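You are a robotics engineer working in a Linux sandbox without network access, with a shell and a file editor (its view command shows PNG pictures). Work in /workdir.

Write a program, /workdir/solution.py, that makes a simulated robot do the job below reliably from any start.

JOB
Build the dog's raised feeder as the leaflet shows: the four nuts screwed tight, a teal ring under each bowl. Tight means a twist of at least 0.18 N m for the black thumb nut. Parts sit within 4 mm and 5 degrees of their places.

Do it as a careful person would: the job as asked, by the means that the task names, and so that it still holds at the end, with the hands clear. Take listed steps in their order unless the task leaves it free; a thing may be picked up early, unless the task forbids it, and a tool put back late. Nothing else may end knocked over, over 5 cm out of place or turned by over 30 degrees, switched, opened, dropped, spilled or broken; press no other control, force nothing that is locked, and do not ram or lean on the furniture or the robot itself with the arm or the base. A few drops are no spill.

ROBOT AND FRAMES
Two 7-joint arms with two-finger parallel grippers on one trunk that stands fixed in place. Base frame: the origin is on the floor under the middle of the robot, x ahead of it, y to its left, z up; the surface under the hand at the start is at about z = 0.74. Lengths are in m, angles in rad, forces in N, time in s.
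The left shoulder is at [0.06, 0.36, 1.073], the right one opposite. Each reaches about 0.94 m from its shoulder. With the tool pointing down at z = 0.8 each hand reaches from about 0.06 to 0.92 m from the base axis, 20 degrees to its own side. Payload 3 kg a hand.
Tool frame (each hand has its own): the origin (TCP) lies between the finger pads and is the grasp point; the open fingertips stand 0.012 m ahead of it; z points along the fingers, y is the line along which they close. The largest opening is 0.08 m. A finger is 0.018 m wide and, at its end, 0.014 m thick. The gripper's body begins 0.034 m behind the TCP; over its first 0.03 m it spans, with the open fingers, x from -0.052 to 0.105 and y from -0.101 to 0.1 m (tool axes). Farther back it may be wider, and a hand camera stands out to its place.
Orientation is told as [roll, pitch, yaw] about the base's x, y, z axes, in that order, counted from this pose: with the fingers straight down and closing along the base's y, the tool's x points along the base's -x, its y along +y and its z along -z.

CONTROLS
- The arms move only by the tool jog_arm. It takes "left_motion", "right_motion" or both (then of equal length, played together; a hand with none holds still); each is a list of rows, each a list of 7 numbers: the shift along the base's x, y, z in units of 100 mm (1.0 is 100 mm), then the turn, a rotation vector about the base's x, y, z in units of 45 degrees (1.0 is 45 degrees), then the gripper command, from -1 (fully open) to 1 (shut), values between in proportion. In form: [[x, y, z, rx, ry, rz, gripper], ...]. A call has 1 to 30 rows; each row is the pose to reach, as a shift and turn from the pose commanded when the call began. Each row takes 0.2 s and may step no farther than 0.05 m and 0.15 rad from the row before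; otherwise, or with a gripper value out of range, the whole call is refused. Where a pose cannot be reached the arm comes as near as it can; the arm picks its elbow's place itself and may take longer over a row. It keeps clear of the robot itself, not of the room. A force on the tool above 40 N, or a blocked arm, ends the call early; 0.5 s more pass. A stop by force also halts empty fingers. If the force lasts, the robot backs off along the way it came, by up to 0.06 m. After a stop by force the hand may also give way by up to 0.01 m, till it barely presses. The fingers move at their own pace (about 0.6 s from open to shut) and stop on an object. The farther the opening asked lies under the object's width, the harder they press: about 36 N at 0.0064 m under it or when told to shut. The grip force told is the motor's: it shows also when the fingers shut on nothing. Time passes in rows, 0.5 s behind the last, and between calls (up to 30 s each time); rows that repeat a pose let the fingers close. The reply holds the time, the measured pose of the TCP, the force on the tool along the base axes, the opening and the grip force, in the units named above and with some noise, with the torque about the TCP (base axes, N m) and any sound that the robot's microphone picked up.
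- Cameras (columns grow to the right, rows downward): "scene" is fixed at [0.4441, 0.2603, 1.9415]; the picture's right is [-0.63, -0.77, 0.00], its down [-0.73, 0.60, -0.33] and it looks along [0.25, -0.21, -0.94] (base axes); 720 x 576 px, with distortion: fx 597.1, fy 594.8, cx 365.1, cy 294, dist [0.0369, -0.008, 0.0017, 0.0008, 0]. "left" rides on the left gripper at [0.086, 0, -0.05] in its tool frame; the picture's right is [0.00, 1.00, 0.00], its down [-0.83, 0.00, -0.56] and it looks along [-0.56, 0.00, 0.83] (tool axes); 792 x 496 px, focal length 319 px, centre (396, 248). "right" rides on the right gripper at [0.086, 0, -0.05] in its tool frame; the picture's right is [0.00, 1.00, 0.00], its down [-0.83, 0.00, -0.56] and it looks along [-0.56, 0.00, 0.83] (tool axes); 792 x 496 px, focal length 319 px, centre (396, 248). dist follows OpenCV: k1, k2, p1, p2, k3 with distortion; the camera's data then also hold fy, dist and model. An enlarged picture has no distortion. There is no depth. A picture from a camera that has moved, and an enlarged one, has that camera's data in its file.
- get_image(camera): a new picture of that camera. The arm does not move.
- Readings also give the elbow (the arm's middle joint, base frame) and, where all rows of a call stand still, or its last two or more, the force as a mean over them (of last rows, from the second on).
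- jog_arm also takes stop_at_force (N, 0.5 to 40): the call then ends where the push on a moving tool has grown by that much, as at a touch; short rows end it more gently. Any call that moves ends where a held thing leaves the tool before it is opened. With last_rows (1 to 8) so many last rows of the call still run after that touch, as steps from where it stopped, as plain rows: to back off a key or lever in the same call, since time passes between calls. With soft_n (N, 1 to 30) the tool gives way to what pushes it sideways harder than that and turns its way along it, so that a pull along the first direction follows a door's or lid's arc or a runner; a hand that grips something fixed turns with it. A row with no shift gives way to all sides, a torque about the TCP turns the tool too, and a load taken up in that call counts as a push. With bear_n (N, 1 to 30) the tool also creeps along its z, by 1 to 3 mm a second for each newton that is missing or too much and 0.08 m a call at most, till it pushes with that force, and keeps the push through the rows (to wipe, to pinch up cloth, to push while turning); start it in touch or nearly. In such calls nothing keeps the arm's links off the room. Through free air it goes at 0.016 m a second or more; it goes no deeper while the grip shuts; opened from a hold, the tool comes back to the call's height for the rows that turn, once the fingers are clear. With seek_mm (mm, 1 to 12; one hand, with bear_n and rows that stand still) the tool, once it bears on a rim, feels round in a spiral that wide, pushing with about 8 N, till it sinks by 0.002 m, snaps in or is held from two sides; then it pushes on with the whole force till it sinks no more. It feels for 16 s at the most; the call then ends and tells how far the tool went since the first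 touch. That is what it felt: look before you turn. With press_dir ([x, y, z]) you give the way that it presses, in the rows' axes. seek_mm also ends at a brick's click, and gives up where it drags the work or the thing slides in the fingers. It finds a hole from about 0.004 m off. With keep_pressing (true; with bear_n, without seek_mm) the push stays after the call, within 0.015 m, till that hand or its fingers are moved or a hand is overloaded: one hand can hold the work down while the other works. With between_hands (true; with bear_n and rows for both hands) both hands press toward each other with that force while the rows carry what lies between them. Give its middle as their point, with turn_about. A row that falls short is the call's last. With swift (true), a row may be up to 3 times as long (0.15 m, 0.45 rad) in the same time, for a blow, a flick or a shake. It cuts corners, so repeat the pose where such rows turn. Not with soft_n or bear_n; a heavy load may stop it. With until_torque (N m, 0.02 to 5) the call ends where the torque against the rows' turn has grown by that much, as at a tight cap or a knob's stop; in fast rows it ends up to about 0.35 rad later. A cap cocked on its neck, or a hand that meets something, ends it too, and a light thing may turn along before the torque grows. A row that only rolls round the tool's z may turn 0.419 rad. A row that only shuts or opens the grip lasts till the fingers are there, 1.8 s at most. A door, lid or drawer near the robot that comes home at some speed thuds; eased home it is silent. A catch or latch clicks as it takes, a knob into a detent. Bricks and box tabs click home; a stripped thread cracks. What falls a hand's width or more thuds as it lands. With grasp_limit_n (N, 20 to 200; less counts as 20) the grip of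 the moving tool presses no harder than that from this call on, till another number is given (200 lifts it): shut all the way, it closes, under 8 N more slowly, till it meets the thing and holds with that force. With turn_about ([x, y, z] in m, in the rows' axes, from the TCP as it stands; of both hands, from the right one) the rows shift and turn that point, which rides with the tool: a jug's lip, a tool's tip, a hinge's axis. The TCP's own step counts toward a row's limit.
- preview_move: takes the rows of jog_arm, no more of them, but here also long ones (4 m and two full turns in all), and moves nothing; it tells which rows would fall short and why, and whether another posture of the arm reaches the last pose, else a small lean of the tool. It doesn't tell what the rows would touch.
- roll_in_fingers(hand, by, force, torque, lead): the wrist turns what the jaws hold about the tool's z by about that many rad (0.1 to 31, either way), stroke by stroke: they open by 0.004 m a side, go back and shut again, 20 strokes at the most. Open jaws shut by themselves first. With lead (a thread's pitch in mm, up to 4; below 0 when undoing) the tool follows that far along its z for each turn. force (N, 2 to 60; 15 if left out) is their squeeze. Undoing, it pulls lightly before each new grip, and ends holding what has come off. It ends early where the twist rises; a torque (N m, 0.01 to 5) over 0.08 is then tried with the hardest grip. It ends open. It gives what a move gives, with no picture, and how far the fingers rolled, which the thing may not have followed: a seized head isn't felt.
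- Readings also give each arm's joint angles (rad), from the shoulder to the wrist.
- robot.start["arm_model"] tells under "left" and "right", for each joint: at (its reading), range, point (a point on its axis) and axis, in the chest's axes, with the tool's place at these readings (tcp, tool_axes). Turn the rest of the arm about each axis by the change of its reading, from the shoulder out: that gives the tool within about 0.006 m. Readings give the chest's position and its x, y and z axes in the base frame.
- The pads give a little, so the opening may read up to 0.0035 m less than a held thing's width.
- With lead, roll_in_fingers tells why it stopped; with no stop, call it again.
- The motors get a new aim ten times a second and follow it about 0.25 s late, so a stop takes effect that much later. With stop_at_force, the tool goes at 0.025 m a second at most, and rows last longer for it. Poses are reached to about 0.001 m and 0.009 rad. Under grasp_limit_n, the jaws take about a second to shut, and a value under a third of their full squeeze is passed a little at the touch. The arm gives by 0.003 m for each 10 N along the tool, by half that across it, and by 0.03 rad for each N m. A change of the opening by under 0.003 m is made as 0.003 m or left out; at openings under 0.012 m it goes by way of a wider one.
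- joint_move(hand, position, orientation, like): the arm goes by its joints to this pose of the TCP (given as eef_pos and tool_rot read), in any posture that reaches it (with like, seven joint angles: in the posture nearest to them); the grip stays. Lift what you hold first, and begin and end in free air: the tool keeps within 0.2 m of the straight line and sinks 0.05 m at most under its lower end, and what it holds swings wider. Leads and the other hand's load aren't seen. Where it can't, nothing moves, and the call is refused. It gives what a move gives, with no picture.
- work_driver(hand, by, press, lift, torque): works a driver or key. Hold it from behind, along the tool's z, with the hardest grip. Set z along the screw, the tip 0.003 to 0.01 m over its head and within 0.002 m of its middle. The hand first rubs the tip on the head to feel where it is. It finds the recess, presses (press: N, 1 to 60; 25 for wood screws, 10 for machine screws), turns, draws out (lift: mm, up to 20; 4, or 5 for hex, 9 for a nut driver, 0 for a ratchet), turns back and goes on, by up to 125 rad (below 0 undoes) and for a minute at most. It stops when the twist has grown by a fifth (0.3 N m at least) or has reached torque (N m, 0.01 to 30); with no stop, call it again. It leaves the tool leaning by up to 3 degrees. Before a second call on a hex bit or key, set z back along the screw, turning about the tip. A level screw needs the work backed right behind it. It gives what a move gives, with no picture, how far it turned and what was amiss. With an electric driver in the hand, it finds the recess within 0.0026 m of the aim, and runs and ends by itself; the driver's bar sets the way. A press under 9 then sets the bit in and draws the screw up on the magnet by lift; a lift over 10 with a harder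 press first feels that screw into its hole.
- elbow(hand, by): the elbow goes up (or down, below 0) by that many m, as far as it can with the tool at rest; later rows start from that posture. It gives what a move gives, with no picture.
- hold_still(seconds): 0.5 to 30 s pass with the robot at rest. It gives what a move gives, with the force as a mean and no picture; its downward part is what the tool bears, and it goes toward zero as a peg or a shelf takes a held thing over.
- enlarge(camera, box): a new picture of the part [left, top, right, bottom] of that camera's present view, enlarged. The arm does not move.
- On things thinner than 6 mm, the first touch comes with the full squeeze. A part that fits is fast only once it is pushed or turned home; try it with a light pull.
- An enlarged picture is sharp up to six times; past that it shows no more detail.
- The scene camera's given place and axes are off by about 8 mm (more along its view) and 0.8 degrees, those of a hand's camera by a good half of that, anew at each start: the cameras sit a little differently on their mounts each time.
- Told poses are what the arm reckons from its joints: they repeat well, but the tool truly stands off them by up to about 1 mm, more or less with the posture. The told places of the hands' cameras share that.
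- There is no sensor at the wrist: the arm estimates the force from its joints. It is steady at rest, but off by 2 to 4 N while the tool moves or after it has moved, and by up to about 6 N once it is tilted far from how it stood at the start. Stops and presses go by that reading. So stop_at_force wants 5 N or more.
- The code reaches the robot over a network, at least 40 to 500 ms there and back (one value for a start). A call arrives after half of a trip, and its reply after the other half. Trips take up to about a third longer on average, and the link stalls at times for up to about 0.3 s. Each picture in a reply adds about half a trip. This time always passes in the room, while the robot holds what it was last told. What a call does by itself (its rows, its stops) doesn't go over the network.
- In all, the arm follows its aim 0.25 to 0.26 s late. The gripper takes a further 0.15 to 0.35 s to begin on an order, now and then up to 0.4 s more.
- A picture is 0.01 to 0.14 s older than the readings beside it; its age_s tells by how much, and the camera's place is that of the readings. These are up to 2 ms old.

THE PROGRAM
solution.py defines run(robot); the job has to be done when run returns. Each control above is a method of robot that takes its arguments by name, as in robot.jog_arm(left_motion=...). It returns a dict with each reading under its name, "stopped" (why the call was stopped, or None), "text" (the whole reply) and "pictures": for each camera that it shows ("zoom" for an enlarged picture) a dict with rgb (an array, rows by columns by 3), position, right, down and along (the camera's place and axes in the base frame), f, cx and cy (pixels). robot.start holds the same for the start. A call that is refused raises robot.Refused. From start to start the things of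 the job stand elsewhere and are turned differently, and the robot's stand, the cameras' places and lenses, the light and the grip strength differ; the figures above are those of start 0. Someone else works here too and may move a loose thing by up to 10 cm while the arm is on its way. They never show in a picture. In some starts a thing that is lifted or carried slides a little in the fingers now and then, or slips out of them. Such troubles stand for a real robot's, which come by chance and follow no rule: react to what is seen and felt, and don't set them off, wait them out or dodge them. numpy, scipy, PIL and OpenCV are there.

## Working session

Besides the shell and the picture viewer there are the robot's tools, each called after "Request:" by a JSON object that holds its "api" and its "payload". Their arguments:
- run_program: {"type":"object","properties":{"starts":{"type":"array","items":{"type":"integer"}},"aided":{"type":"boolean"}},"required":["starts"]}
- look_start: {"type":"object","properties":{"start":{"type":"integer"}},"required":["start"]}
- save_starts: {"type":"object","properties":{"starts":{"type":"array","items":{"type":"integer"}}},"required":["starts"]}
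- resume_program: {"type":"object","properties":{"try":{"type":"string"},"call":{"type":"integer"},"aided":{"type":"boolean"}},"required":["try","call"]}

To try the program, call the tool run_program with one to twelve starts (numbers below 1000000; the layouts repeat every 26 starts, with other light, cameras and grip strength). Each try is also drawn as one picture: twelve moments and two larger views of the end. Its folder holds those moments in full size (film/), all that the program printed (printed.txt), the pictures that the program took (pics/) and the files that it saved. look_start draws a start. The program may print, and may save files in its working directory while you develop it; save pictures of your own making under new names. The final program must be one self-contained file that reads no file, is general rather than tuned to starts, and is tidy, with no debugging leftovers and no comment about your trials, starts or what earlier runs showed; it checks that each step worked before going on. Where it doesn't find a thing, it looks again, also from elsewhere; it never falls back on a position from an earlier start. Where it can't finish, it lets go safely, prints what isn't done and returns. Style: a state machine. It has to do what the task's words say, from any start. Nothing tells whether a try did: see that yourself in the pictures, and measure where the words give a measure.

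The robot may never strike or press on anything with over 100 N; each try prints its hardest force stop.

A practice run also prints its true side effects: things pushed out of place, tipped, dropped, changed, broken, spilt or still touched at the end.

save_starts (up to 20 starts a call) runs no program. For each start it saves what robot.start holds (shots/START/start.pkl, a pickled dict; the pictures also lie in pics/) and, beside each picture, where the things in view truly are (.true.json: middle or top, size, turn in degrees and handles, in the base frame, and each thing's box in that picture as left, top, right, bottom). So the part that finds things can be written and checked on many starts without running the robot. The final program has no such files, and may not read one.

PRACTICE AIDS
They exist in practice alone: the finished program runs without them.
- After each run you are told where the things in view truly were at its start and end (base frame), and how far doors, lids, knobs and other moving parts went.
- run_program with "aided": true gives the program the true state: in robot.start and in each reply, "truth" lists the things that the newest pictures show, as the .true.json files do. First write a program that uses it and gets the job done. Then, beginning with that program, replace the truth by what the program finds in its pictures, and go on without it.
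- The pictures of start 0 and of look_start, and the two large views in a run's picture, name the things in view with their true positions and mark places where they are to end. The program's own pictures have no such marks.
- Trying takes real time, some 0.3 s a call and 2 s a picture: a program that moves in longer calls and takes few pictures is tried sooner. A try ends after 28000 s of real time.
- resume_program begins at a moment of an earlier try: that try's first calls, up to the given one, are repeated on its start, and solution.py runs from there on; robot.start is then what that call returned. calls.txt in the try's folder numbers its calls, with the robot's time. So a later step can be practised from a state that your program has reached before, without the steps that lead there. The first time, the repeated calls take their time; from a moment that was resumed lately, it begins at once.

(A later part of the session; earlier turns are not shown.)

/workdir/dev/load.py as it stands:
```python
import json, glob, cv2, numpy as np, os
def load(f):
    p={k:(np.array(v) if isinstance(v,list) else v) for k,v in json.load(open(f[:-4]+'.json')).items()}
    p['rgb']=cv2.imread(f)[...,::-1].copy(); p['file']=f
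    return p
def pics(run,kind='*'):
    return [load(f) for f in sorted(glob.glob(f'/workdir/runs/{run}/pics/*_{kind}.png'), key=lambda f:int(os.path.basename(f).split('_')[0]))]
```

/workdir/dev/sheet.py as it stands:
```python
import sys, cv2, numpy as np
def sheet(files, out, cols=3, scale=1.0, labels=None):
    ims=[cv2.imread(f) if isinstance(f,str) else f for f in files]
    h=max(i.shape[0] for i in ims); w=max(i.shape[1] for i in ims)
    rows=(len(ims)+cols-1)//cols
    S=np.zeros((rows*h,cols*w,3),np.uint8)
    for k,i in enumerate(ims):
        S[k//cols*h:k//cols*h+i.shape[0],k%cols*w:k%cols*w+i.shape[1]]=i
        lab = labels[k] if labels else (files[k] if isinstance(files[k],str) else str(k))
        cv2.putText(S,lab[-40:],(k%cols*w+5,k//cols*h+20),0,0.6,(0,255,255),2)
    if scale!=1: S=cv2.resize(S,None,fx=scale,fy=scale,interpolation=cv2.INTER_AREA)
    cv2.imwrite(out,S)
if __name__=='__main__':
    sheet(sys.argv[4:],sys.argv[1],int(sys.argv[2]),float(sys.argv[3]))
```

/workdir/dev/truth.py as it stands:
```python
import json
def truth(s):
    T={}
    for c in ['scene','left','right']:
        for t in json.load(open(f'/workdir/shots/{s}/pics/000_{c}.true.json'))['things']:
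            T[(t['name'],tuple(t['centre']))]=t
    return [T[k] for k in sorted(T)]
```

```bash
cd /workdir/dev; cat src/c_parts.py
```

```text
# ---------------------------------------------------------------- the parts

TABLE, BOARD = 0.740, 0.748
BASE_TOP, PLATE_TOP, ROD_TIP = 0.7606, 0.8406, 0.859
RODS = [(-0.07, 0.16), (0.07, 0.16), (-0.07, -0.16), (0.07, -0.16)]
HOLES = [(0, 0.078), (0, -0.078)]
HALF = np.array([0.09, 0.18])
ROD_TIPS = np.array([(*rod, ROD_TIP - BASE_TOP) for rod in RODS])
RISERS = np.array([(-0.126, 0.048, 0.014), (0.126, 0.048, 0.014)])


def tube(shape, outer, inner, low, high):
    for z, up in ((low, -1), (high, 1)):
        shape.rim(outer, z, 1, up).lid(inner, outer, z)
    return shape.barrel(outer, low, high)


def leg_shape():
    shape = tube(Shape("white"), 14.05 * MM, 0, -34.3 * MM, 34.3 * MM)
    return shape.rim(4.5 * MM, 35 * MM, 0, 1).rim(4.5 * MM, -35 * MM, 0, -1)


def nut_shape():
    shape = Shape("black", spacing=1.5 * MM)
    shape.rim(13.3 * MM, 9.8 * MM, 1, 1).lid(0, 13.3 * MM, 9.8 * MM).barrel(14.1 * MM, -4.3 * MM, 9 * MM)
    shape.rim(14 * MM, -4.3 * MM, 1, -1).lid(0, 14 * MM, -4.3 * MM)
    shape.rim(8.9 * MM, -9.8 * MM, 1, -1).barrel(8.9 * MM, -9.8 * MM, -4.3 * MM)
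    return shape.rim(4.1 * MM, 10 * MM, 0, 1).rim(4.1 * MM, -10 * MM, 0, -1)


def ring_shape():
    shape = Shape("teal", [0.063 * way for way in (X, Y, -X, -Y)], 6 * MM)
    tube(shape, 69.9 * MM, 59 * MM, 5.6 * MM, 7.1 * MM)
    shape.rim(61.7 * MM, -7.3 * MM, 1, -1).lid(59 * MM, 61.7 * MM, -7.3 * MM)
    return shape.rim(59 * MM, 7.1 * MM, -1, 1).rim(59 * MM, -7.3 * MM, -1, -1)


def bowl_shape():
    shape = Shape("grey", [0.062 * way + 0.024 * Z for way in (X, Y, -X, -Y)], 5 * MM)
    return shape.rim(67.2 * MM, 23.8 * MM, 0, 1).rim(56 * MM, 23.8 * MM, 0, 1)


def base_shape():
    marks = [(x, 0.8 * y, 0) for x, y in RODS] + [(*hole, 0) for hole in HOLES]
    return Shape("bamboo", marks, 5 * MM).slab(HALF, -16.7 * MM, 0)


def plate_shape():
    shape = Shape("bamboo", [(0, 0, 0)] + [(x, 0.85 * y, 0) for x, y in RODS], 5 * MM)
    shape.slab(HALF - 0.2 * MM, -9.8 * MM, 0)
    for hole in HOLES:
        shape.rim(63.7 * MM, 0, -1, 1, hole).rim(63.7 * MM, -9.8 * MM, -1, -1, hole)
        shape.lid(63.7 * MM, 90 * MM, 0, hole)
    for rod in RODS:
        shape.rim(4.65 * MM, 0, 0, 1, rod)
    return shape


def rod_shape():
    """The end of a rod, from its tip."""
    shape = Shape(spacing=0.8 * MM).barrel(3.9 * MM, -12 * MM, -1.5 * MM).lid(0, 2.9 * MM, 0)
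    return shape.rim(2.9 * MM, 0, 0, 1).rim(3.9 * MM, -1.2 * MM, 1, 1)


def board_shape(half, rows):
    marks = grid([-0.9, 0, 0.9], rows, [0]) * [*half, 0]
    return Shape("grey", marks, 8 * MM).slab(np.array(half), -8 * MM, 0, 5 * MM)


def drum(radius, low, high):
    angles = span(0, 330, 30) * DEG
    return np.array([(radius * np.cos(a), radius * np.sin(a), z) for a in angles for z in (low, high)])


def block(half, thickness):
    return grid([-half[0], half[0]], [-half[1], half[1]], [-thickness, 0])


def standing(height, yaws=(0,)):
    return frame(height * Z) @ turn(Z, np.array(yaws) * DEG)


def lying(yaws):
    return standing(13.5 * MM, yaws) @ turn(Y, 90 * DEG)


def grips(place, tilts, slope=0.0, flips=(0,)):
    """Ways to hold a part: the tool's tilt from the part's axis (degrees), and its pose in the part's frame."""
    start = frame(place) @ turn(X, -slope)
    return [(min(abs(tilt), 360 - tilt), start @ turn(Z, flip * DEG) @ turn(Y, tilt * DEG) @ DOWN)
            for tilt in tilts for flip in flips]


def endwise(grip):
    """Whether the jaws close along the part's axis."""
    return abs(grip[2, 1]) > 0.7


END_GRIP = [(90, turn(X, 90 * DEG))]


@dataclass(eq=False)
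class Kind:
    name: str
    count: int
    shape: Shape
    body: np.ndarray      # corners of a hull round it
    stances: np.ndarray   # the poses in which it can rest on level ground at the origin
    step: float           # of the search grid
    sure: float           # the match that counts as found
    hollow: tuple = (0, -1)  # the distance of its round openings from the middle, and their radius
    seats: list = ()      # where it belongs, in the base's frame
    twins: np.ndarray = None  # the turns that leave it looking the same
    grips: list = ()
    width: float = 0.0    # between the shut jaws
    opening: float = 0.0  # of the jaws to take it and to let it go
    drop: float = 0.0     # it is let go this far above its seat

    @property
    def radius(self):
        return self.body[:, 0].max()

    @property
    def slab(self):
        return len(self.body) == 8

    @property
    def small(self):
        return bool(self.radius < 0.02)

    @property
    def windows(self):
        (offset, radius), heights = self.hollow, self.body[:2, 2]
        return [drum(radius, *heights) + y * Y for y in {-offset, offset} if radius > 0]

    def jaws(self, hold):
        """The width between the shut jaws with this hold, and their opening to take it and let it go."""
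        more = np.ptp(self.body[:, 2]) - 2 * self.radius if endwise(inv(hold)) else 0
        return self.width + more, min(self.opening + max(more, 0), OPEN)


DOWN = frame(axes=np.diag([-1, 1, -1]))
SPINS = turn(Z, span(0, 350, 10) * DEG)
PARTS_HALF, BOWLS_HALF = (0.185, 0.145), (0.155, 0.155)

PARTS_BOARD = Kind("parts board", 1, board_shape(PARTS_HALF, [-0.9, -0.6]), block(PARTS_HALF, 8 * MM),
                   standing(8 * MM, span(-15, 15, 3)), 10 * MM, 0.4)
BOWL_BOARD = Kind("bowl board", 1, board_shape(BOWLS_HALF, [-0.9, 0, 0.9]), block(BOWLS_HALF, 8 * MM),
                  standing(8 * MM, span(-45, 41, 4)), 10 * MM, 0.4)
BASE = Kind("base", 1, base_shape(), block(HALF, 17 * MM), standing(BASE_TOP - TABLE, span(-24, 24, 3)),
            7 * MM, 0.5)
PLATE = Kind("top", 1, plate_shape(), block(HALF, 10 * MM), standing(24 * MM, span(-87, 90, 3)), 7 * MM, 0.55,
             hollow=(0.078, 63 * MM), seats=[(0, 0, 0.08)], twins=SPINS[::18], grips=grips(-4 * MM * Z, [0]),
             width=0.0277, opening=0.056, drop=1 * MM)
LEG = Kind("leg", 4, leg_shape(), drum(14 * MM, -35 * MM, 35 * MM),
           np.r_[standing(35 * MM), lying(span(0, 165, 15))], 4 * MM, 0.5,
           seats=[(*rod, 0.035) for rod in RODS], twins=np.r_[SPINS, turn(Y, np.pi) @ SPINS],
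           grips=grips(24 * MM * Z, span(-90, 90, 5)) + END_GRIP, width=0.0266, opening=0.042, drop=8 * MM)
NUT = Kind("nut", 4, nut_shape(), drum(14 * MM, -10 * MM, 10 * MM),
           np.r_[standing(10 * MM), standing(10 * MM) @ DOWN, lying(span(0, 330, 30))], 3 * MM, 0.5,
           seats=[(*rod, 0.0975) for rod in RODS], twins=SPINS,
           grips=grips(2.5 * MM * Z, span(-90, 90, 5)) + grips(-2.5 * MM * Z, span(95, 265, 5)) + END_GRIP,
           width=0.0268, opening=0.042, drop=1 * MM)
RING = Kind("ring", 2, ring_shape(), drum(70 * MM, -7 * MM, 7 * MM), standing(8 * MM), 4 * MM, 0.5,
            hollow=(0, 58 * MM), seats=[(*hole, 0.0752) for hole in HOLES], twins=SPINS,
            grips=grips((0, 0.0645, 0.0125), span(-30, 30, 10), flips=(0, 180)),
            width=0.0098, opening=0.036, drop=7 * MM)
BOWL = Kind("bowl", 2, bowl_shape(), np.r_[drum(68 * MM, 22 * MM, 24 * MM), drum(46 * MM, -24 * MM, 0)],
            standing(24.5 * MM), 3 * MM, 0.55, seats=[(*hole, 0.0615) for hole in HOLES], twins=SPINS,
            grips=grips((0, 0.054, 0.0105), span(-20, 20, 10), 12.6 * DEG, (0, 180)),
            width=0.004, opening=0.042, drop=28 * MM)
FAINT = 0.25  # the match that counts for the top over the base, which has the same colour
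ORDER = (LEG, PLATE, NUT, RING, BOWL)
ROD = rod_shape()


def colour_at(kind, views, spots):
    """Above zero where the pictures have the thing's colour; NaN where none shows the spot."""
    total, seen = 0, 0
    for view in views:
        shown = view.shows(spots)
        total = total + shown * np.tanh(view.likeness(kind.shape.colour, view.project(spots)).min(-1))
        seen = seen + shown
    return np.where(seen > 0, total / np.maximum(seen, 1), np.nan)


def promising(kind, views, places, stance):
    """The places where the pictures have the thing's colour on its body and less of it around."""
    colour = functools.partial(colour_at, kind, views)
    marks, misses = carry(stance, kind.shape.marks), np.zeros(len(places))
    for mark in marks:
        value = colour(places + mark)
        misses += np.where(np.isnan(value), 0.4, value < 0)
        places, misses = (values[misses <= len(marks) / 3] for values in (places, misses))
    limit = 4000 if stance[2, 2] > 0.9 else 600
    if kind.small and len(places) > limit:
        core = np.outer([-1, 0, 1], stance[:3, 2]) * (kind.body[1, 2] - 8 * MM) + at(stance)
        ways = carry(turn(Z, heading(squared(stance) @ turn(Y, 45 * DEG))), drum(1, 0, 0)[::4])
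        border = core[(ways @ core.T + 1e-6 * np.array([0, 1, 0])).argmax(1)] + 24 * MM * ways
        inside, around = (np.nan_to_num([colour(places + spot) for spot in spots]).mean(0) for spots in (core, border))
        places = places[np.argsort(around - inside)[:limit]]
    return frame(places) @ stance


def evidence(kind, poses, views, gap, stride=1):
    """The match of the outline at each pose, and for a leg or nut also that of the dark hole."""
    outline = match(kind.shape, poses, views, gap, stride)
    if not kind.small:
        return outline
    total, count = np.zeros((2, len(poses)))
    for view, end in itertools.product(views, (kind.body[0, 2], kind.body[1, 2])):
        spots = carry(poses, np.r_[[end * Z], drum(7 * MM, end, end)[::4]])
        sight = at(view.eye) - spots[:, 0]
        facing = np.sign(end) * (unit(sight) * poses[:, :3, 2]).sum(1) > 0.5
        weight = facing * view.shows(spots).all(1) * (view.focal / norm(sight, axis=1)) ** 2
        light = sample(view.log, view.project(spots)).mean(-1)
        total += weight * np.tanh(np.maximum(light[:, 1:].min(1) - light[:, 0], 0) / 0.25)
        count += weight
    return np.where(count > 0, 0.65 * outline + 0.35 * total / (count + 1e-9), 0.85 * outline)


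def settle(kind, pose, views, firm=False):
    """The fitted pose of a thing that rests near the given one, and how well it matches.
    Firm says that its height and lean are known well."""
    level = firm or kind.slab and kind is not PLATE
    tilt = 0.3 * DEG if level else 3 * DEG
    freedom = [10 * MM, 10 * MM, (0.5 if firm else 2 if level else 6) * MM, tilt, tilt, 8 * DEG]
    reaches = [4, 3, 2, 1.2, 0.8] if kind.small else [9, 7, 5, 3, 2, 1, 1]
    pose, found = fit(kind.shape, pose, views, freedom, MM * np.array(reaches))
    return pose, evidence(kind, pose[None], views, 1.5 * MM)[0] * (0.7 + 0.3 * found)


def cover(views, kind, pose):
    """Tells the views what a thing hides."""
    corners = carry(pose, kind.body)
    for view, face in itertools.product(views, (0, 1) if kind.windows else (0,)):
        view.hide(corners, corners[:, 2].max() - 1.2 * MM, [carry(pose, window[face::2]) for window in kind.windows])


def search(kind, views, places, count, sure):
    """Up to a count of things that rest on the ground at these places: their poses and matches."""
    def near(pose, distance):
        return norm(at(poses) - at(pose), axis=1) < distance

    poses = np.concatenate([promising(kind, views, places, stance) for stance in kind.stances])
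    if len(poses) > 1500:
        rough = evidence(kind, poses, views, kind.step, len(kind.shape.edges) // 30 | 1)
        poses = poses[np.argsort(-rough)[:1500]]
    scores, found = evidence(kind, poses, views, 0.7 * kind.step, 3), []
    for _ in range(count + (7 if kind.small else 3)):
        if len(found) == count or not (scores > 0.2).any():
            break
        here, fits = near(poses[scores.argmax()], max(kind.radius, 40 * MM)), []
        while len(fits) < (8 if kind.small else 4) and (scores[here] > 0.6 * max([0.3] + [s for _, s in fits])).any():
            best = poses[(scores * here).argmax()]
            fits.append(settle(kind, best, views))
            scores[near(best, (1.6 if kind.small else 2.5) * kind.step) & (poses[:, :3, 2] @ best[:3, 2] > 0.98)] = 0
        pose, score = max(fits, key=itemgetter(1))
        scores[near(pose, 1.7 * kind.radius)] = 0
        if score > sure:
            found.append((pose, score))
            cover(views, kind, pose)
            changed = near(pose, 0.12) & (scores > 0) & (len(found) < count)
            scores[changed] = evidence(kind, poses[changed], views, 0.7 * kind.step, 3)
    return found


def find_hold(kind, hold, views, margin):
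    """Where a part truly sits in the fingers. It may have slid straight down; that it has moved
    otherwise between the pads is believed if this fits better by the margin."""
    tool, tilt = views[0].tool, (0.5 if kind.small else 2) * DEG
    side, fits = (0.7 if kind.small else 3) * MM, []
    drops = span(0, 12, 1) * MM
    slides = grid(span(-9, 9, 3) * MM, [0], span(-6, 12, 3) * MM, span(-24, 24, 6) * DEG)
    for poses, sizes, freedom, pivot in (
            (shifted(tool @ hold, -drops[:, None] * Z), drops,
             [side, side, 2 * MM, tilt, tilt, tilt], frame(at(tool))),
            (tool @ frame(slides[:, :3]) @ turn(Y, slides[:, 3]) @ hold, norm(slides * [1, 1, 1, 0.05], axis=1),
             [3 * MM, MM, 3 * MM, tilt, 4 * DEG, tilt], tool)):
        best = poses[(match(kind.shape, poses, views, 1.5 * MM, 3) - 8 * sizes).argmax()]
        fits.append(fit(kind.shape, best, views, freedom, MM * np.array([3, 2, 1.2, 0.8, 0.5]), pivot))
    pose, found = fits[bool(fits[1][1] > fits[0][1] + margin)]
    return inv(tool) @ pose if found > 0.35 else hold


def find_rod(tip, view):
    """Where the tip of a rod is seen near a point: that point if the picture leaves it open, None
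    if no rod is there. Its plain end face tells the tip from the turns of the thread."""
    poses = frame(tip + grid(*[span(-7, 7, 0.7)] * 2, [0]) * MM)
    faces = carry(poses, drum(2.1 * MM, 0, 0))
    shown, mottle = view.shows(faces).all(1), sample(view.log, view.project(faces)).mean(-1).std(1)
    scores = shown * (match(ROD, poses, [view], 0.6 * MM) - 2 * mottle)
    pose, found = fit(ROD, poses[scores.argmax()], [view], [2 * MM, 2 * MM, 0.2 * MM, 0, 0, 0],
                      MM * np.array([1, 0.6, 0.4]))
    if scores.max() > 0.6 and found > 0.76 and unit(at(view.eye) - tip)[2] > 0.3:
        return at(pose)
    return None if scores.max() < 0.4 and shown.mean() > 0.7 else tip


def find_slab(slab, views, spot):
    """The level pose of the base or the top, most exact near a spot; None if it is not seen."""
    freedom = [5 * MM, 5 * MM, 0.5 * MM, 0.1 * DEG, 0.1 * DEG, 1.5 * DEG]
    if sum(view.trace(slab.kind.shape, slab.pose[None])[-1].sum() for view in views) < 30:
        return slab.pose
    pose, found = fit(slab.kind.shape, slab.pose, views, freedom, MM * np.array([7, 5, 3, 2]))
    piece = slab.kind.shape.around(carry(inv(pose), spot[None]), 0.11)
    pose, near = fit(piece, pose, views, freedom[:5] + [0.3 * DEG], MM * np.array([5, 3, 2, 1, 0.7]), frame(spot))
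    return frame((*at(pose)[:2], at(slab.pose)[2])) @ turn(Z, heading(pose)) if max(found, near) > 0.36 else None


def find_seated(kind, seat, views):
    """Whether the pictures show a part in this seat, and not just cocked over it."""
    shifts = MM * grid(*[span(-6, 6, 2)] * 2, [0, -3.5, -7] if kind is NUT else [0])
    poses, tilt = shifted(seat, shifts), DEG if kind.small else 4 * DEG
    if kind is RING:
        cocked = turn(SPINS[::3, :3, 0] * 5.8 * DEG)
        poses = np.r_[poses, flat(shifted(seat @ cocked, (shifts[::2] + 6 * MM * Z)[:, None]))]
    best = poses[match(kind.shape, poses, views, 1.5 * MM, 3).argmax()]
    freedom = [2 * MM, 2 * MM, MM if kind.small else 3 * MM, tilt, tilt, DEG]
    pose, _ = fit(kind.shape, best, views, freedom, MM * np.array([4, 3, 2, 1.2, 0.8]))
    off = at(pose) - at(seat)
    placed = norm(off[:2]) < 9 * MM and (kind.small or off[2] < 4 * MM and lean(pose) < 3.5 * DEG)
    coloured = kind is not BOWL or (colour_at(kind, views, carry(pose, kind.shape.marks)) < 0).sum() < 2
    return placed and coloured and match(kind.shape, pose[None], views, 1.5 * MM)[0] > (FAINT if kind is PLATE else 0.5)
```

```bash
cd /workdir/dev; cat src/b_vision.py; cat z_dev.py
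```

```text
# ---------------------------------------------------------------- shapes

class Shape:
    """The edges of a rigid thing. Each edge point knows the two faces that meet there."""

    def __init__(self, colour=None, marks=((0, 0, 0),), spacing=2 * MM, doubt=0.25 * MM):
        self.colour, self.marks, self.spacing, self.doubt = colour, np.array(marks, float), spacing, doubt
        self.edges = np.zeros((0, 4, 3))
        self.barrels, self.lids = [], []

    def add(self, points, tangents, face, other_face):
        rows = np.stack(np.broadcast_arrays(points, tangents, face, other_face), 1)
        self.edges = np.concatenate([self.edges, rows])
        return self

    def line(self, a, b, face, other_face):
        count = int(norm(b - a) / self.spacing) + 1
        steps = (np.arange(count)[:, None] + 0.5) / count
        return self.add(a + (b - a) * steps, unit(b - a), face, other_face)

    def rim(self, radius, z, side, up, middle=(0, 0)):
        """A circular edge; side is 1 round a barrel, -1 round an opening, 0 round a dark hole."""
        count = max(int(2 * np.pi * radius / self.spacing), 16)
        angles = np.linspace(0, 2 * np.pi, count, endpoint=False)[:, None]
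        out = np.cos(angles) * X + np.sin(angles) * Y
        return self.add([*middle, z] + radius * out, np.cross(Z, out), side * out if side else up * Z, up * Z)

    def barrel(self, radius, low, high, middle=(0, 0)):
        """The two side outlines of a cylinder, which move with the eye."""
        count = int((high - low) / self.spacing) + 1
        self.barrels += [(*middle, z, radius) for z in np.linspace(low, high, count + 2)[1:-1]]
        return self

    def lid(self, inner, outer, z, middle=(0, 0)):
        """A flat ring that hides the edges behind it."""
        self.lids.append((np.array([*middle, z]), inner, outer))
        return self

    def slab(self, half, low, high, corner=10 * MM):
        for out, along in ((X, Y), (-X, Y), (Y, X), (-Y, X)):
            middle, reach = out * [*half, 0], along * (along[:2] @ half - corner)
            for z, up in ((low, -Z), (high, Z)):
                self.line(middle - reach + z * Z, middle + reach + z * Z, out, up)
        return self

    def around(self, point, radius):
        """The piece of the shape that lies within a level distance of a point."""
        piece = copy.copy(self)
        piece.edges = self.edges[norm((self.edges[:, 0] - point)[:, :2], axis=1) < radius]
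        return piece

    def outline(self, eyes, stride=1):
        """For each eye: points, tangents, outward directions (zero on creases), visibility."""
        points, tangents, *faces = self.edges[::stride].transpose(1, 0, 2)
        sight = eyes[:, None] - points
        first, second = ((sight * face).sum(-1) > 0 for face in faces)
        columns = [np.broadcast_to(points, sight.shape), np.broadcast_to(tangents, sight.shape),
                   (first ^ second)[..., None] * (faces[0] + faces[1]), first | second]
        for side in (-1, 1) if self.barrels else ():
            barrels = np.array(self.barrels[::stride])
            level = (eyes[:, None] - barrels[:, :3]) * [1, 1, 0]
            cos = barrels[:, 3:] / np.maximum(norm(level, axis=-1, keepdims=True), barrels[:, 3:])
            out = cos * unit(level) + side * np.sqrt(1 - cos ** 2) * np.cross(Z, unit(level))
            more = barrels[:, :3] + barrels[:, 3:] * out, 0 * out + Z, out, cos[..., 0] < 1
            columns = [np.concatenate(pair, 1) for pair in zip(columns, more)]
        points, seen = columns[0], columns[3]
        sight = eyes[:, None] - points
        for middle, inner, outer in self.lids:
            share = (middle[2] - points[..., 2]) / (sight[..., 2] + 1e-9)
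            radius = norm(points + share[..., None] * sight - middle, axis=-1)
            seen &= ~((share > 1e-4) & (share < 1) & (radius > inner) & (radius < outer))
        return columns


# One finger, from the middle of its pad: the edges that its camera sees, and the room it takes.
FINGER_EDGES = MM * np.array([
    [(8.82, 1.0, 10.03), (8.91, 13.0, 10.21)], [(8.71, 9.48, 9.7), (8.68, 9.46, -5.2)],
    [(8.91, 14.17, 8.4), (8.77, 14.39, -5.4)], [(8.8, 8.01, -5.54), (-8.8, 8.02, -5.59)],
    [(8.57, 8.12, -5.45), (10.01, 18.49, -22.99)], [(9.02, 15.49, -5.17), (9.75, 24.06, -19.43)],
    [(-8.69, 7.73, -5.67), (-10.55, 15.98, -18.76)], [(-8.75, 0.0, -5.04), (-8.91, 8.0, -5.18)]])
FINGER_BLOCKS = MM * np.array([
    [(x, y, z) for x in (-10, 10) for y, z in corners] for corners in (
        ((-1, 11), (15, 11), (-1, -6), (16, -6)),
        ((7, -5), (16, -5), (16, -22), (27, -22)),
        ((12, -19), (28, -19), (12, -40), (30, -40)))])


def both_fingers(points, width):
    return [(points + width / 2 * Y) * [1, side, 1] for side in (-1, 1)]


def finger_shape(width):
    shape = Shape(spacing=0.8 * MM, doubt=0)
    for a, b in np.concatenate(both_fingers(FINGER_EDGES, width)):
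        shape.line(a, b, X, X)
    return shape


# ---------------------------------------------------------------- pictures

MOUNT = frame((0.086, 0, -0.05), np.c_[Y, -X, Z]) @ turn(X, -np.arctan2(0.5632, 0.8263))

# The tests that a material passes: weights of red, blue, brightness, colourfulness and 1.
COLOURS = {"white": [(0, 0, 1, -1.5, 0.3)], "black": [(0, 0, 0, -3, 0.45), (0, 0, -1.2, 0, 0.15)],
           "bamboo": [(-2, -2, 0, 0, -0.24)], "teal": [(-1, 0, 0, 0, -0.3)], "grey": [(0, 0, 0, -2.5, 0.35)]}


class View:
    """A hand camera's picture, with the camera's true pose and a map of what is hidden."""

    def __init__(self, picture, mount=MOUNT, cast=(0, 0)):
        axes = np.c_[picture["right"], picture["down"], picture["along"]]
        self.tool = frame(picture["position"], Rotation.from_matrix(axes).as_matrix()) @ inv(MOUNT)
        self.eye = self.tool @ mount
        self.focal, self.centre = picture["f"], np.array([picture["cx"], picture["cy"]]) - 0.5
        self.rgb = cv2.GaussianBlur(picture["rgb"].astype(np.float32), (0, 0), 0.7) + 10
        self.log = np.log(self.rgb)
        self.size, self.cast, self.maps = np.array(self.rgb.shape[1::-1]), cast, {}
        self.floor = np.zeros(self.log.shape[:2], np.float32)

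    def copy(self):
        return copy.copy(self)

    def project(self, points):
        local = (points - at(self.eye)) @ self.eye[:3, :3]
        return self.focal * local[..., :2] / np.maximum(local[..., 2:], MM) + self.centre

    def hide(self, points, height=np.inf, windows=()):
        """Marks the hull of these points, but for its windows, as hiding all below the height."""
        if ((points - at(self.eye)) @ self.eye[:3, 2]).min() > MM:
            mask = 0 * self.floor
            for loop, value in [(points, min(height, 9))] + [(window, 0) for window in windows]:
                hull = cv2.convexHull(np.clip(self.project(loop), -30000, 30000).astype(np.int32))
                cv2.fillConvexPoly(mask, hull, value)
            self.floor = np.maximum(self.floor, mask)

    def shows(self, points):
        return sample(self.floor, self.project(points), 9) < points[..., 2]

    def tint(self):
        return self.log[..., [0, 2]] - self.log[..., 1:2] - np.float32(self.cast)

    def likeness(self, colour, pixels):
        if colour not in self.maps:
            tint, light = cv2.GaussianBlur(self.tint(), (0, 0), 0.7), self.log.mean(2)
            cues = np.dstack([tint, light - light.mean(), norm(tint, axis=2), 0 * light + 1])
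            self.maps[colour] = cues @ np.float32(COLOURS[colour]).T
        return sample(self.maps[colour], pixels)

    def trace(self, shape, poses, stride=1):
        """The outline at each pose: points, pixels, outward normals, which are silhouette, seen."""
        eyes = carry(inv(poses), at(self.eye)[None])[:, 0]
        points, tangents, outward, seen = shape.outline(eyes, stride)
        place = carry(poses, points)
        pixels = self.project(place)
        along, out = (self.project(carry(poses, points + 0.1 * MM * way)) - pixels
                      for way in (tangents, outward))
        normals = unit(along[..., ::-1] * [1, -1])
        normals *= np.where((normals * out).sum(-1) < 0, -1, 1)[..., None]
        return place, pixels, normals, outward.any(-1), seen & self.shows(place)


def sample(image, pixels, outside=None):
    spots = np.clip(pixels, -9, 9999).reshape(-1, 2).astype(np.float32)
    padded = np.pad(spots, ((0, 1024 - len(spots) % 1024), (0, 0))).reshape(-1, 1024, 2)
    border = cv2.BORDER_REPLICATE if outside is None else cv2.BORDER_CONSTANT
    values = cv2.remap(image, padded, None, cv2.INTER_LINEAR, borderMode=border, borderValue=outside or 0)
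    return values.reshape(-1, *image.shape[2:])[:len(spots)].reshape(pixels.shape[:-1] + image.shape[2:])


def contrast(view, colour, inside, outside, silhouette):
    """The change across an edge; it counts against a silhouette if it goes the wrong way."""
    change = norm(sample(view.log, inside) - sample(view.log, outside), axis=-1)
    if colour is None:
        return change
    inner, outer = view.likeness(colour, inside), view.likeness(colour, outside)
    drop = np.minimum((inner - outer).max(-1), 2 * inner.min(-1) + 0.4)
    return np.where(silhouette, np.clip(drop, -0.1, 2 * change), change)


def match(shape, poses, views, gap, stride=1):
    """How well (up to 1) the pictures show the shape at each pose, give or take the gap.
    A picture counts the more, the larger it shows the thing."""
    total, count, points = np.zeros((3, len(poses)))
    for view in views:
        pixels, size = view.project(at(poses)), norm(shape.edges[:, 0], axis=1).max()
        scale = view.focal / norm(at(poses) - at(view.eye), axis=1)
        shown = np.flatnonzero((abs(pixels - view.size / 2) < view.size / 2 + 2 * size * scale[:, None]).all(1))
        for some in np.array_split(shown, len(shown) // 1000 + 1):
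            place, pixels, normals, silhouette, seen = view.trace(shape, poses[some], stride)
            width = view.focal * gap / norm(place - at(view.eye), axis=-1, keepdims=True)
            step = normals * np.maximum(width, 2)
            change = contrast(view, shape.colour, pixels - step, pixels + step, silhouette)
            weight = seen * np.where(silhouette | ~silhouette.any(1, keepdims=True), 1, 0.3)
            total[some] += scale[some] ** 2 * (weight * np.tanh(change / 0.3)).sum(1)
            count[some] += scale[some] ** 2 * weight.sum(1)
            points[some] += weight.sum(1)
    return total / (count + 1e-9) * np.minimum(points / (0.25 * len(shape.edges) / stride), 1)


def find_edges(view, shape, pose, reach):
    """For each outline point in view: the offset (px) of the nearest clear edge, and its weight."""
    traced = view.trace(shape, pose[None])
    place, pixels, normals, silhouette = (column[traced[-1]] for column in traced[:-1])
    scale = view.focal / ((place - at(view.eye)) @ view.eye[:3, 2])
    step = np.maximum(reach * scale, 2.5) / 10
    ticks = np.arange(-11, 12)
    line = pixels[:, None] + (normals * step[:, None])[:, None] * ticks[:, None]
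    half = (normals * np.maximum(step, 0.7)[:, None])[:, None]
    aside = normals[:, None, ::-1] * [1, -1] * np.clip(0.4 * MM * scale, 0.7, 3)[:, None, None]
    pairs = [(line + k * aside - half, line + k * aside + half) for k in (-1, 0, 1)]
    strength = np.mean([contrast(view, shape.colour, *pair, silhouette[:, None]) for pair in pairs], 0)
    slope = norm(sum(sample(view.rgb, a) - sample(view.rgb, b) for a, b in pairs), axis=-1)
    before, here, after = slope[:, :-2], slope[:, 1:-1], slope[:, 2:]
    merit = np.tanh(strength[:, 1:-1] / 0.15) * (here >= np.maximum(before, after))
    best = np.arange(len(place)), (merit * np.exp(-(ticks[1:-1] / 12) ** 2)).argmax(1)
    bend = np.minimum(before[best] - 2 * here[best] + after[best], -1e-6)
    offset = (best[1] - 10 + np.clip((before[best] - after[best]) / (2 * bend), -1, 1)) * step
    weight = np.clip(2.5 * merit[best] - 0.5, 0, 1)
    return place, normals, offset, weight, 10 * step, scale


def fit(shape, pose, views, freedom, reaches, pivot=None):
    """Moves the shape onto the edges in the pictures. Freedom says how far it may be expected to
    shift along and turn about the pivot's axes. Returns the pose and the share of its outline found."""
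    pivot = frame(at(pose)) if pivot is None else pivot
    ways = np.kron(np.eye(2), pivot[:3, :3]) * freedom
    moved, found = np.zeros(6), 0.0
    for reach in reaches:
        rows = []
        for view in views:
            place, normals, offset, weight, width, scale = find_edges(view, shape, pose, reach)
            pushes = ways[:3].T[:, None] + np.cross(ways[3:].T[:, None], place - at(pivot))
            slope = ((view.project(place + 1e-3 * pushes) - view.project(place)) * normals).sum(-1)
            worth = weight / max(4, len(place) / 12)
            rows.append(np.c_[1e3 * slope.T, offset, weight, worth, width, shape.doubt * scale])
        rows = np.concatenate(rows)
        if len(rows) < 12:
            return pose, 0.0
        slope, (offset, weight, worth, width, doubt) = rows[:, :6], rows[:, 6:].T
        change = np.zeros(6)
        for looseness in (0.6, 0.4, 0.3, 0.2, 0.2):
            trust = worth / ((looseness * width) ** 2 + doubt ** 2 + (offset - slope @ change) ** 2)
            change = np.linalg.solve(slope.T @ (slope * trust[:, None]) + np.eye(6),
                                     slope.T @ (trust * offset) - moved)
        moved += change
        found = np.mean(weight * (abs(offset - slope @ change) < 0.35 * width + doubt))
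        twist = ways @ change
        step = frame(at(pivot) + twist[:3]) @ turn(twist[3:]) @ frame(-at(pivot))
        pose, pivot = step @ pose, step @ pivot
    return pose, found


def find_mount(views, width, mount=None):
    """Where a hand's camera truly sits, from how it sees its own fingers."""
    shape, tool = finger_shape(width), views[0].tool
    for view in views:
        view.eye = tool @ MOUNT
    if mount is None:
        shifts = grid(span(-11, 11, 1), span(-11, 11, 1), span(-18, 18, 1.5)) * MM
        poses = tool @ frame(shifts @ MOUNT[:3, :3].T)
        pose = poses[match(shape, poses, views, 0.7 * MM, 4).argmax()]
    else:
        pose = tool @ MOUNT @ inv(mount)
    eye = tool @ MOUNT
    pose, found = fit(shape, pose, views, [8 * MM] * 3 + [0.5 * DEG] * 3,
                      MM * np.array([1.5, 1, 0.6, 0.4, 0.25, 0.25]))
    return inv(pose) @ eye, found


# ---- dev wrapper
import pickle, time, traceback
SKIP_SCREW = True
INJECT = {}
DROP={}; import random
_N={BASE:'feeder base',PLATE:'feeder top',LEG:'white leg',NUT:'black thumb nut',RING:'teal ring',BOWL:'small steel bowl',PARTS_BOARD:'grey parts board',BOWL_BOARD:'grey bowl board'}
class Spy:
    def __init__(s,r): s.r=r; s.start=r.start; s.Refused=r.Refused; s.truth=[]; s.n={}; s.f=open('log.txt','w'); s.clock=0; s.rec=[]; s.calls=0; s.elb={h:[9,-9,9] for h in HANDS}
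    def log(s,*a): print(*a,file=s.f,flush=True)
    def __getattr__(s,name):
        def call(**k):
            cut=None
            if name=='jog_arm' and DROP.get('rows') is not None and JOB.carrying and JOB.plan.hand+'_motion' in k:
                key=JOB.plan.hand+'_motion'; rows=k[key]
                if DROP['rows']<len(rows):
                    cut=DROP['rows']; DROP['rows']=None; w=JOB.plan.part.kind.jaws(JOB.plan.hold)[1]
                    rows=(rows+[rows[-1]]*4)[:min(cut+4,30)]; k[key]=[x[:6]+[1-2*w/OPEN] if i>=cut else x for i,x in enumerate(rows)]
                else: DROP['rows']-=len(rows)
            r=getattr(s.r,name)(**k); s.calls+=1
            if cut is not None:
                r=s.r.jog_arm(**{key:[[0.,0.,0.,0.,0.,0.,1.]]}); s.calls+=1; r=dict(r,stopped='injected drop'); s.log('   DROPPED at',np.round(r[JOB.plan.hand+'_eef_pos'],3))
            pass; s.clock=r.get('clock',s.clock)
            for c in r.get('pictures',{}): s.n[c]=s.n.get(c,0)+1
            if name=='get_image' and r.get('truth'): s.truth=r['truth']
            for h in HANDS:
                if h+'_elbow' in r: e=r[h+'_elbow']; E=s.elb[h]; s.elb[h]=[min(E[0],e[1]),max(E[1],e[1]),min(E[2],e[2])]
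            if name in('jog_arm','roll_in_fingers','joint_move'):
                std=('clock','left_','right_','chest',"left joints allow","right joints allow")
                x=[l[:110] for l in r['text'].split('\n') if l and not l.startswith(std)]
                if x: s.log('     |',s.calls,name,' ; '.join(x),{h[0]:(np.round(r[h+'_eef_pos'],4).tolist(),r[h+'_contact_force']) for h in HANDS if h+'_motion' in k or k.get('hand')==h})
            return r
        return call
def _off(kind,pose):
    c=at(pose)+pose[:3,2]*{BASE:0.0394,PLATE:-0.005}.get(kind,0)
    T=[t for t in SPY.truth if t['name']==_N[kind]]
    if not T: return 'no truth'
    t=min(T,key=lambda t:norm(t['centre']-c)); o='err %s tilt %s/%.1f'%(((c-t['centre'])*1e3).round(1),t['tilt'],lean(pose)/DEG)
    return o+(' dyaw %.1f'%(wrapped(4*(heading(pose)-t['yaw']*DEG))/4/DEG) if kind.slab else '')
def _wrap(name,after,owner=None):
    f=getattr(owner,name) if owner else globals()[name]
    def g(*a,**k):
        r=f(*a,**k); after(r,*a,**k); return r
    setattr(owner,name,g) if owner else globals().__setitem__(name,g)
LAST={}
_wrap('fit',lambda r,*a,**k:LAST.update(found=round(r[1],2),pose=r[0]))
_wrap('match',lambda r,*a,**k:LAST.update(match=round(float(r.max()),2) if len(r) else 0))
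_wrap('find_near',lambda r,part,bench,views:SPY.log('   part',part.kind.name,'score %.2f'%r[1],'moved',((at(r[0])-at(part.pose))*1e3).round(1),_off(part.kind,r[0])))
_wrap('find_hold',lambda r,kind,hold,views,m:SPY.log('   hold',kind.name,LAST['found'],'NONE' if r is hold else ('moved %s rot %s '%(((at(r)-at(hold))*1e3).round(1),(turn_between(hold,r)/DEG).round(1))+_off(kind,views[0].tool@r)),'| planned',_off(kind,views[0].tool@hold)))
_wrap('find_seated',lambda r,kind,seat,views:(len(views)<4 or r) and SPY.log('   seated',kind.name,bool(r),LAST['found'],LAST['match'],((at(LAST['pose'])-at(seat))*1e3).round(1),_off(kind,LAST['pose'])))
_wrap('find_slab',lambda r,slab,views,spot:SPY.log('   frame',LAST['found'],'NONE' if r is None else 'moved %s %.2f %s'%(((at(r)-at(slab.pose))*1e3).round(1),(heading(r)-heading(slab.pose))/DEG,_off(slab.kind,r))))
_wrap('find_rod',lambda r,tip,view:SPY.log('   rod',LAST['found'],LAST['match'],'NONE' if r is None else 'OPEN' if r is tip else 'moved %s'%((r-tip)*1e3).round(1)))
_wrap('ease_home',lambda r,job:SPY.log('   eased',job.plan.part.kind.name,'c%d'%SPY.calls,'z %.1f'%(1e3*(at(job.rig.tool(job.plan.hand)@job.plan.hold)[2]-at(job.plan.target.pose)[2])),job.rig.read(job.plan.hand,'contact_force'),job.rig.read(job.plan.hand,'torque')),Job)
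_wrap('calibrate',lambda r,rig,h:SPY.log('   cal',h,round(r,2)),Rig)
_wrap('feel',lambda r,job,goals,*a:SPY.log('   touch %.1f'%(1e3*(at(job.rig.tool(list(goals)[0]))[2]-FINGERTIPS-NUT_TOP)),job.rig.read(list(goals)[0],'contact_force')) if a==(0.01,6) else r>0.002 and SPY.log('   feel short %.1f'%(r*1e3)),Job)
_wrap('recognise',lambda r,known,views:SPY.log('   found',len(views),' '.join('%s%s(%d,%d,%d%s)'%(p.kind.name[0] if not p.kind.slab else p.kind.name[:2].upper(),'' if p.seat is None else p.seat,*(at(p.pose)*1e3).round(),',L%d'%(lean(p.pose)/DEG) if lean(p.pose)>.01 else '') for p in r.parts),'\n   odd:',[(p.kind.name,_off(p.kind,p.pose)) for p in r.loose(LEG,NUT) if lean(p.pose)>.01],'\n   true:',[(t['name'][:3],[round(1e3*c) for c in t['centre']],t['tilt']) for t in SPY.truth if t['name'] in(_N[LEG],_N[NUT]) and t['tilt']>3]))
def _pack(p): return (p.kind.name,p.pose,p.seat,p.tight)
def _state(name):
    f=getattr(Job,name)
    def g(job):
        pl=job.plan; t=time.time()
        SPY.rec.append(dict(state=name,n=dict(SPY.n),calls=SPY.calls,lenses=dict(job.rig.lenses),parts=[_pack(p) for p in job.bench.parts],width={h:float(job.rig.read(h,'width')) for h in HANDS},plan=pl and dict(hand=pl.hand,part=_pack(pl.part),target=_pack(pl.target),pick=pl.pick,hold=pl.hold,put=pl.put)))
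        pickle.dump(SPY.rec,open('rec.pkl','wb'))
        if name=='fetch':
            DROP['rows']=None; kn=pl.part.kind.name
            if INJECT.get(kn,0)>0 and quarters(pl.part.pose)==0 and RND.random()<0.75: INJECT[kn]-=1; DROP['rows']=RND.randint(2,13)
        if name=='lower': DROP['rows']=None
        if name=='decide' and INJECT and job.bench.parts and not job.bench.free_seats(NUT): return State.FINISH
        if name=='fetch': SPY.log('FETCH t%.0f c%d'%(SPY.clock,SPY.calls),pl.hand,pl.part.kind.name,at(pl.part.pose).round(3),'->',pl.target.seat,at(pl.target.pose).round(3),'cost %.1f tilt %.0f'%(pl.cost,np.arccos(min(1,-pl.pick[2,2]))/DEG))
        elif name not in('decide','carry','lower','release'): SPY.log(name.upper(),'t%.0f c%d'%(SPY.clock,SPY.calls))
        try: return f(job)
        except (Trouble,SPY.Refused) as e: SPY.log('TROUBLE',name,e,'t%.0f c%d'%(SPY.clock,SPY.calls)); raise
        except Exception: SPY.log('CRASH',traceback.format_exc()); raise
    setattr(Job,name,g)
for _s in State: _state(_s.name.lower())
if SKIP_SCREW:
    def _skip(job):
        for n in job.bench.seated(NUT): n.tight=n.down=True
        return State.DECIDE
    Job.tighten=_skip
def run(robot):
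    global SPY,JOB,RND,MOST_TROUBLES
    if INJECT: MOST_TROUBLES=24
    RND=random.Random(str(robot.start['left_eef_pos'])); SPY=Spy(robot); JOB=job=Job(SPY); job.run()
    SPY.log('END t%.0f c%d'%(SPY.clock,SPY.calls),job.undone(),'troubles',job.troubles,'elbows',{h:np.round(e,2).tolist() for h,e in SPY.elb.items()})
```

```bash
cd /workdir; ls; ls tries 2>/dev/null | tail -20; cat dev/ctx.py; cat dev/core.py | head -40
```

```text
dev
pics
runs
shots
solution.py
start0
from core import *
import os
KN={k.name:k for k in (BASE,PLATE,LEG,NUT,RING,BOWL,PARTS_BOARD,BOWL_BOARD)}
class Ctx:
    def __init__(s,run):
        s.run=run; s.rec=pickle.load(open(f'/workdir/runs/{run}/rec.pkl','rb'))
        s.files=sorted((f for f in glob.glob(f'/workdir/runs/{run}/pics/*.png') if not os.path.basename(f).startswith('000')),key=lambda f:int(os.path.basename(f).split('_')[0]))
    def find(s,state,kind=None): return [i for i,r in enumerate(s.rec) if r['state']==state and (kind is None or r['plan'] and r['plan']['part'][0]==kind)]
    def call(s,c): return max(i for i,r in enumerate(s.rec) if r['calls']<=c)
    def get(s,i):
        r=s.rec[i]; a=sum(r['n'].values()); b=sum(s.rec[i+1]['n'].values()) if i+1<len(s.rec) else len(s.files)
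        mk=lambda t:Part(KN[t[0]],t[1],t[2],down=t[3],tight=t[3]); B=Bench([mk(t) for t in r['parts']]); P=None
        if r['plan']:
            q=r['plan']; part=min(B.parts,key=lambda p:norm(p.pose-q['part'][1])+9*(p.kind.name!=q['part'][0]))
            P=Transfer(0,q['hand'],part,q['pick'],q['hold'],q['put'],mk(q['target']))
        V=[]; h=None
        for f in s.files[a:b]:
            c=f[:-4].split('_')[-1]; h=c if c!='zoom' else h
            w={'survey':0.08,'carry':r['width'][h],'draw_near':0.042,'tighten':0.042}.get(r['state'],P and P.part.kind.jaws(P.hold)[1])
            v=View(load(f),*r['lenses'][h]); V.append(v); v.hand=h
            for blk in np.concatenate(both_fingers(FINGER_BLOCKS,w)): v.hide(carry(v.tool,blk))
        return B,P,V
def cover_all(B,V,*but):
    for p in B.parts:
        if p not in but: cover(V,p.kind,p.pose)
import glob
exec(''.join(open(f).read() for f in sorted(glob.glob('/workdir/dev/src/[a-d]_*.py'))))
from load import load, pics
from sheet import sheet
def draw(view,shape,pose,im=None,k=1,col=None):
    if im is None:
        im=np.clip(np.exp(view.log)-10,0,255).astype(np.uint8)[...,::-1].copy(); im=cv2.resize(im,None,fx=k,fy=k,interpolation=cv2.INTER_CUBIC)
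    _,px,n,sil,seen=view.trace(shape,pose[None])
    for p,s in zip(px[seen],sil[seen]):
        cv2.circle(im,tuple((((p+.5)*k-.5)*16).astype(int)),16,col or ((0,0,255) if s else (0,255,0)),-1,cv2.LINE_AA,4)
    return im
def delta(m):
    d=inv(MOUNT)@m; return np.r_[at(d)*1e3,Rotation.from_matrix(d[:3,:3]).as_rotvec()/DEG]
import pickle, functools
def cast_of(v):
    P=np.concatenate(both_fingers(MM*grid([9],span(11.5,13,0.5),span(-4,7,1)),0.08)); return np.median(sample(v.tint(),v.project(carry(v.tool,P))),0)
@functools.cache
def calib(run,h,first=0):
    v=View(pics(run if run[:3]>"010" else "005_start"+run.split("start")[1],h)[0]); m,_=find_mount([v],0.08)
    zs=[View(p) for p in pics(run,'zoom')] if run.startswith('011') else []
    if zs:
        zs=zs[:2] if h=='left' else zs[2:4]
        for z in zs: z.tool=v.tool
        m,f=find_mount(zs+[v],0.08,m)
    v.eye=v.tool@m
    return m,cast_of(v)
def view(p,run,h,w=0.08):
    v=View(p,*calib(run,h))
    for blk in np.concatenate(both_fingers(FINGER_BLOCKS,w)): v.hide(carry(v.tool,blk))
    return v
def show(pose): return '%s yaw %.2f lean %.2f'%(np.round(at(pose)*1e3,1),heading(pose)/DEG,lean(pose)/DEG)

from truth import truth
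NAMES={BASE:'feeder base',PLATE:'feeder top',LEG:'white leg',NUT:'black thumb nut',RING:'teal ring',BOWL:'small steel bowl',PARTS_BOARD:'grey parts board',BOWL_BOARD:'grey bowl board'}
def world(s):
    T=truth(s%26); P=[]
    for k,n in NAMES.items():
        for t in T:
            if t['name']!=n: continue
            c=np.array(t['centre']); y=t['yaw']*DEG
```

```bash
cd /workdir/runs; ls | tail -30; ls 019_start150; grep -n "c2[4-9][0-9]\|| 2[4-9][0-9] " 019_start150/log.txt | cut -c1-420; sed -n 268,276p 019_start150/calls.txt | cut -c1-300
```

```text
015_start83
015_start84
015_start86
015_start89
015_start90
015_start92
015_start98
016_start81
016_start83
016_start84
016_start86
016_start89
016_start90
016_start92
016_start98
017_start83
018_start107
018_start115
018_start116
018_start118
018_start121
018_start124
018_start83
018_start90
019_start130
019_start133
019_start138
019_start144
019_start150
019_start153
calls.txt
film
film.png
log.txt
pics
printed.txt
rec.pkl
solution.py
101:FETCH t438 c241 right nut [0.617 0.274 0.75 ] -> None [ 0.763 -0.273  0.758] cost 11.8 tilt 30
105:FETCH t478 c262 left leg [0.639 0.292 0.754] -> 2 [0.695 0.019 0.796] cost 11.0 tilt 30
107:     | 272 jog_arm left hand out of reach, approached as far as the arm can: row 13 (row 13: joint 1 at its end (1 is at the shou {'l': ([0.6785, 0.0667, 0.9597], [-0.7, -1.5, 1.7])}
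108:     | 273 jog_arm left hand out of reach, approached as far as the arm can: row 1 (row 1: joint 1 at its end (1 is at the should {'l': ([0.6781, 0.0662, 0.96], [-0.3, -1.8, 1.8])}
112:     | 277 jog_arm left hand out of reach, approached as far as the arm can: row 1 (row 1: joint 1 at its end (1 is at the should {'l': ([0.6779, 0.0662, 0.9602], [-0.2, -1.6, 1.8])}
113:     | 278 jog_arm left hand out of reach, approached as far as the arm can: row 1 (row 1: joint 1 at its end (1 is at the should {'l': ([0.6779, 0.0662, 0.9601], [-0.2, -1.6, 1.9])}
114:     | 281 jog_arm stopped in row 21 (left hand): the force on the tool changed by as much as was asked; the commanded pose now l {'l': ([0.6778, 0.0656, 0.8379], [0.0, -1.2, 3.0])}
116:     | 282 jog_arm left hand out of reach, approached as far as the arm can: row 3 (row 3: joint 1, 2 at its end (1 is at the sho ; the left tool went since the first touch: [0.0017, -0.0001, -0.0083] ; stopped in row 3 (left hand): it sank and bears again, or is held from two sides; the commanded pose is now th {'l': ([0.6799, 0.0656, 0.8293], [-0.2, -2.7, 0.5])}
119:TROUBLE release the leg does not sit in its place t529 c286
120:RECOVER t529 c286
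121:SURVEY t531 c287
128:FETCH t542 c299 right leg [0.661 0.095 0.754] -> None [0.696 0.169 0.774] cost 10.6 tilt 40
268 489.4 s jog_arm
269 492.1 s jog_arm
270 493.8 s jog_arm
271 496.4 s jog_arm
272 499.9 s jog_arm
273 500.7 s jog_arm
274 500.8 s get_image
275 501.0 s enlarge
276 501.2 s enlarge
```

```bash
cd /workdir; python - <<'E'
import pickle,glob
f=sorted(glob.glob('shots/*/start.pkl'))[0]
s=pickle.load(open(f,'rb'))
print(f); 
import pprint
pprint.pprint(s['arm_model'],width=200,compact=True)
print(s['text'][:3000])
E
ls dev
```

```text
shots/0/start.pkl
{'left': {'at': [0.27646, -0.19094, 0.10577, 2.3904, 0.0281, 0.94003, 0.36914],
          'axis': [[0.0, 0.0, -1.0], [0.2729, 0.962, 0.0], [0.1826, -0.0518, -0.9818], [0.371, 0.9284, 0.02], [-0.7549, 0.289, 0.5887], [0.3557, 0.9346, -0.0027], [-0.0002, 0.003, 1.0]],
          'point': [[0.06, 0.36, 0.0], [0.06, 0.36, 0.0], [0.0023, 0.3764, 0.3103], [0.0774, 0.346, 0.3258], [0.4119, 0.2158, 0.1664], [0.4119, 0.2158, 0.1664], [0.4942, 0.1842, 0.0595]],
          'range': [[-2.86234, 2.86234], [-1.72788, 1.72788], [-2.86234, 2.86234], [0.10472, 3.03687], [-2.86234, 2.86234], [-0.57596, 3.12414], [-3.64774, 2.07694]],
          'slides': [False, False, False, False, False, False, False],
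          'tcp': [0.4942, 0.1839, -0.0405],
          'tool_axes': [[-1.0, -0.0055, -0.0002], [-0.0055, 1.0, -0.003], [0.0002, -0.003, -1.0]]},
 'right': {'at': [0.15481, 0.19827, 0.08343, 1.85703, -0.01815, 1.08699, 0.24435],
           'axis': [[0.0, 0.0, 1.0], [-0.1542, 0.988, 0.0], [0.1946, 0.0304, 0.9804], [-0.2344, 0.972, 0.0164], [0.8588, 0.2149, -0.4651], [-0.2426, 0.9701, 0.0004], [0.0, 0.0004, -1.0]],
           'point': [[0.06, -0.36, 0.0], [0.06, -0.36, 0.0], [0.1215, -0.3504, 0.3098], [0.2001, -0.3312, 0.2936], [0.5674, -0.2408, 0.1881], [0.5674, -0.2408, 0.1881], [0.6528, -0.2194, 0.0811]],
           'range': [[-2.86234, 2.86234], [-1.72788, 1.72788], [-2.86234, 2.86234], [0.10472, 3.03687], [-2.86234, 2.86234], [-0.57596, 3.12414], [-3.64774, 2.07694]],
           'slides': [False, False, False, False, False, False, False],
           'tcp': [0.6528, -0.2194, -0.0189],
           'tool_axes': [[-1.0, -0.0007, 0.0], [-0.0007, 1.0, 0.0004], [0.0, 0.0004, -1.0]]}}
clock: 0.0
left_eef_pos: [0.4942, 0.1839, 1.0326]
left_tool_rot: [-0.003, 0.0, 0.005]
left_contact_force: [0.0, 0.0, 0.0]
left_torque: [0.0, 0.0, 0.0]
left_width: 0.08
left_gripper_force: 0.0
left_joint angles: [0.276, -0.19, 0.106, 2.391, 0.028, 0.941, 0.368]
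left_elbow: [0.077, 0.3458, 1.399]
right_eef_pos: [0.6527, -0.2194, 1.054]
right_tool_rot: [0.0, 0.0, 0.0]
right_contact_force: [0.0, 0.0, 0.0]
right_torque: [0.0, 0.0, 0.0]
right_width: 0.08
right_gripper_force: 0.0
right_joint angles: [0.155, 0.199, 0.084, 1.857, -0.017, 1.087, 0.244]
right_elbow: [0.2, -0.3311, 1.3671]
chest position: [0.0001, 0.0, 1.073]
chest axes: [[1.0, 0.0, 0.0], [0.0, 1.0, 0.0], [0.0, 0.0, 1.0]]
ba.py
build.sh
col.py
core.py
ctx.py
drops.py
e1.py
e2.py
e3.py
e4.py
e5.py
e6.py
e7.py
e8.py
e9.py
ed.py
fake.py
fing.pkl
fing.py
fing2.pkl
geo.py
grip.py
lib0.py
load.py
mc
mc_d.txt
mc_m.txt
odd.py
p1.py
p2.py
p3.py
p4.py
p5.py
p6.py
p7.py
p8.py
s1.png
s2.png
s3.png
sheet.py
src
src_018
src_mid
src_old
t_a.py
t_cal.py
t_close.py
t_col.py
t_dbg.py
t_dims.py
t_far.py
t_find.py
t_fing.py
t_fr.py
t_hold.py
t_hold2.py
t_mc.py
t_near.py
t_nut.py
t_plan.py
t_rec.py
t_rod.py
t_rod2.py
t_seat.py
t_seq.py
t_shape.py
t_stuck.py
t_why.py
t_wrist.py
truth.py
z_dev.py
```

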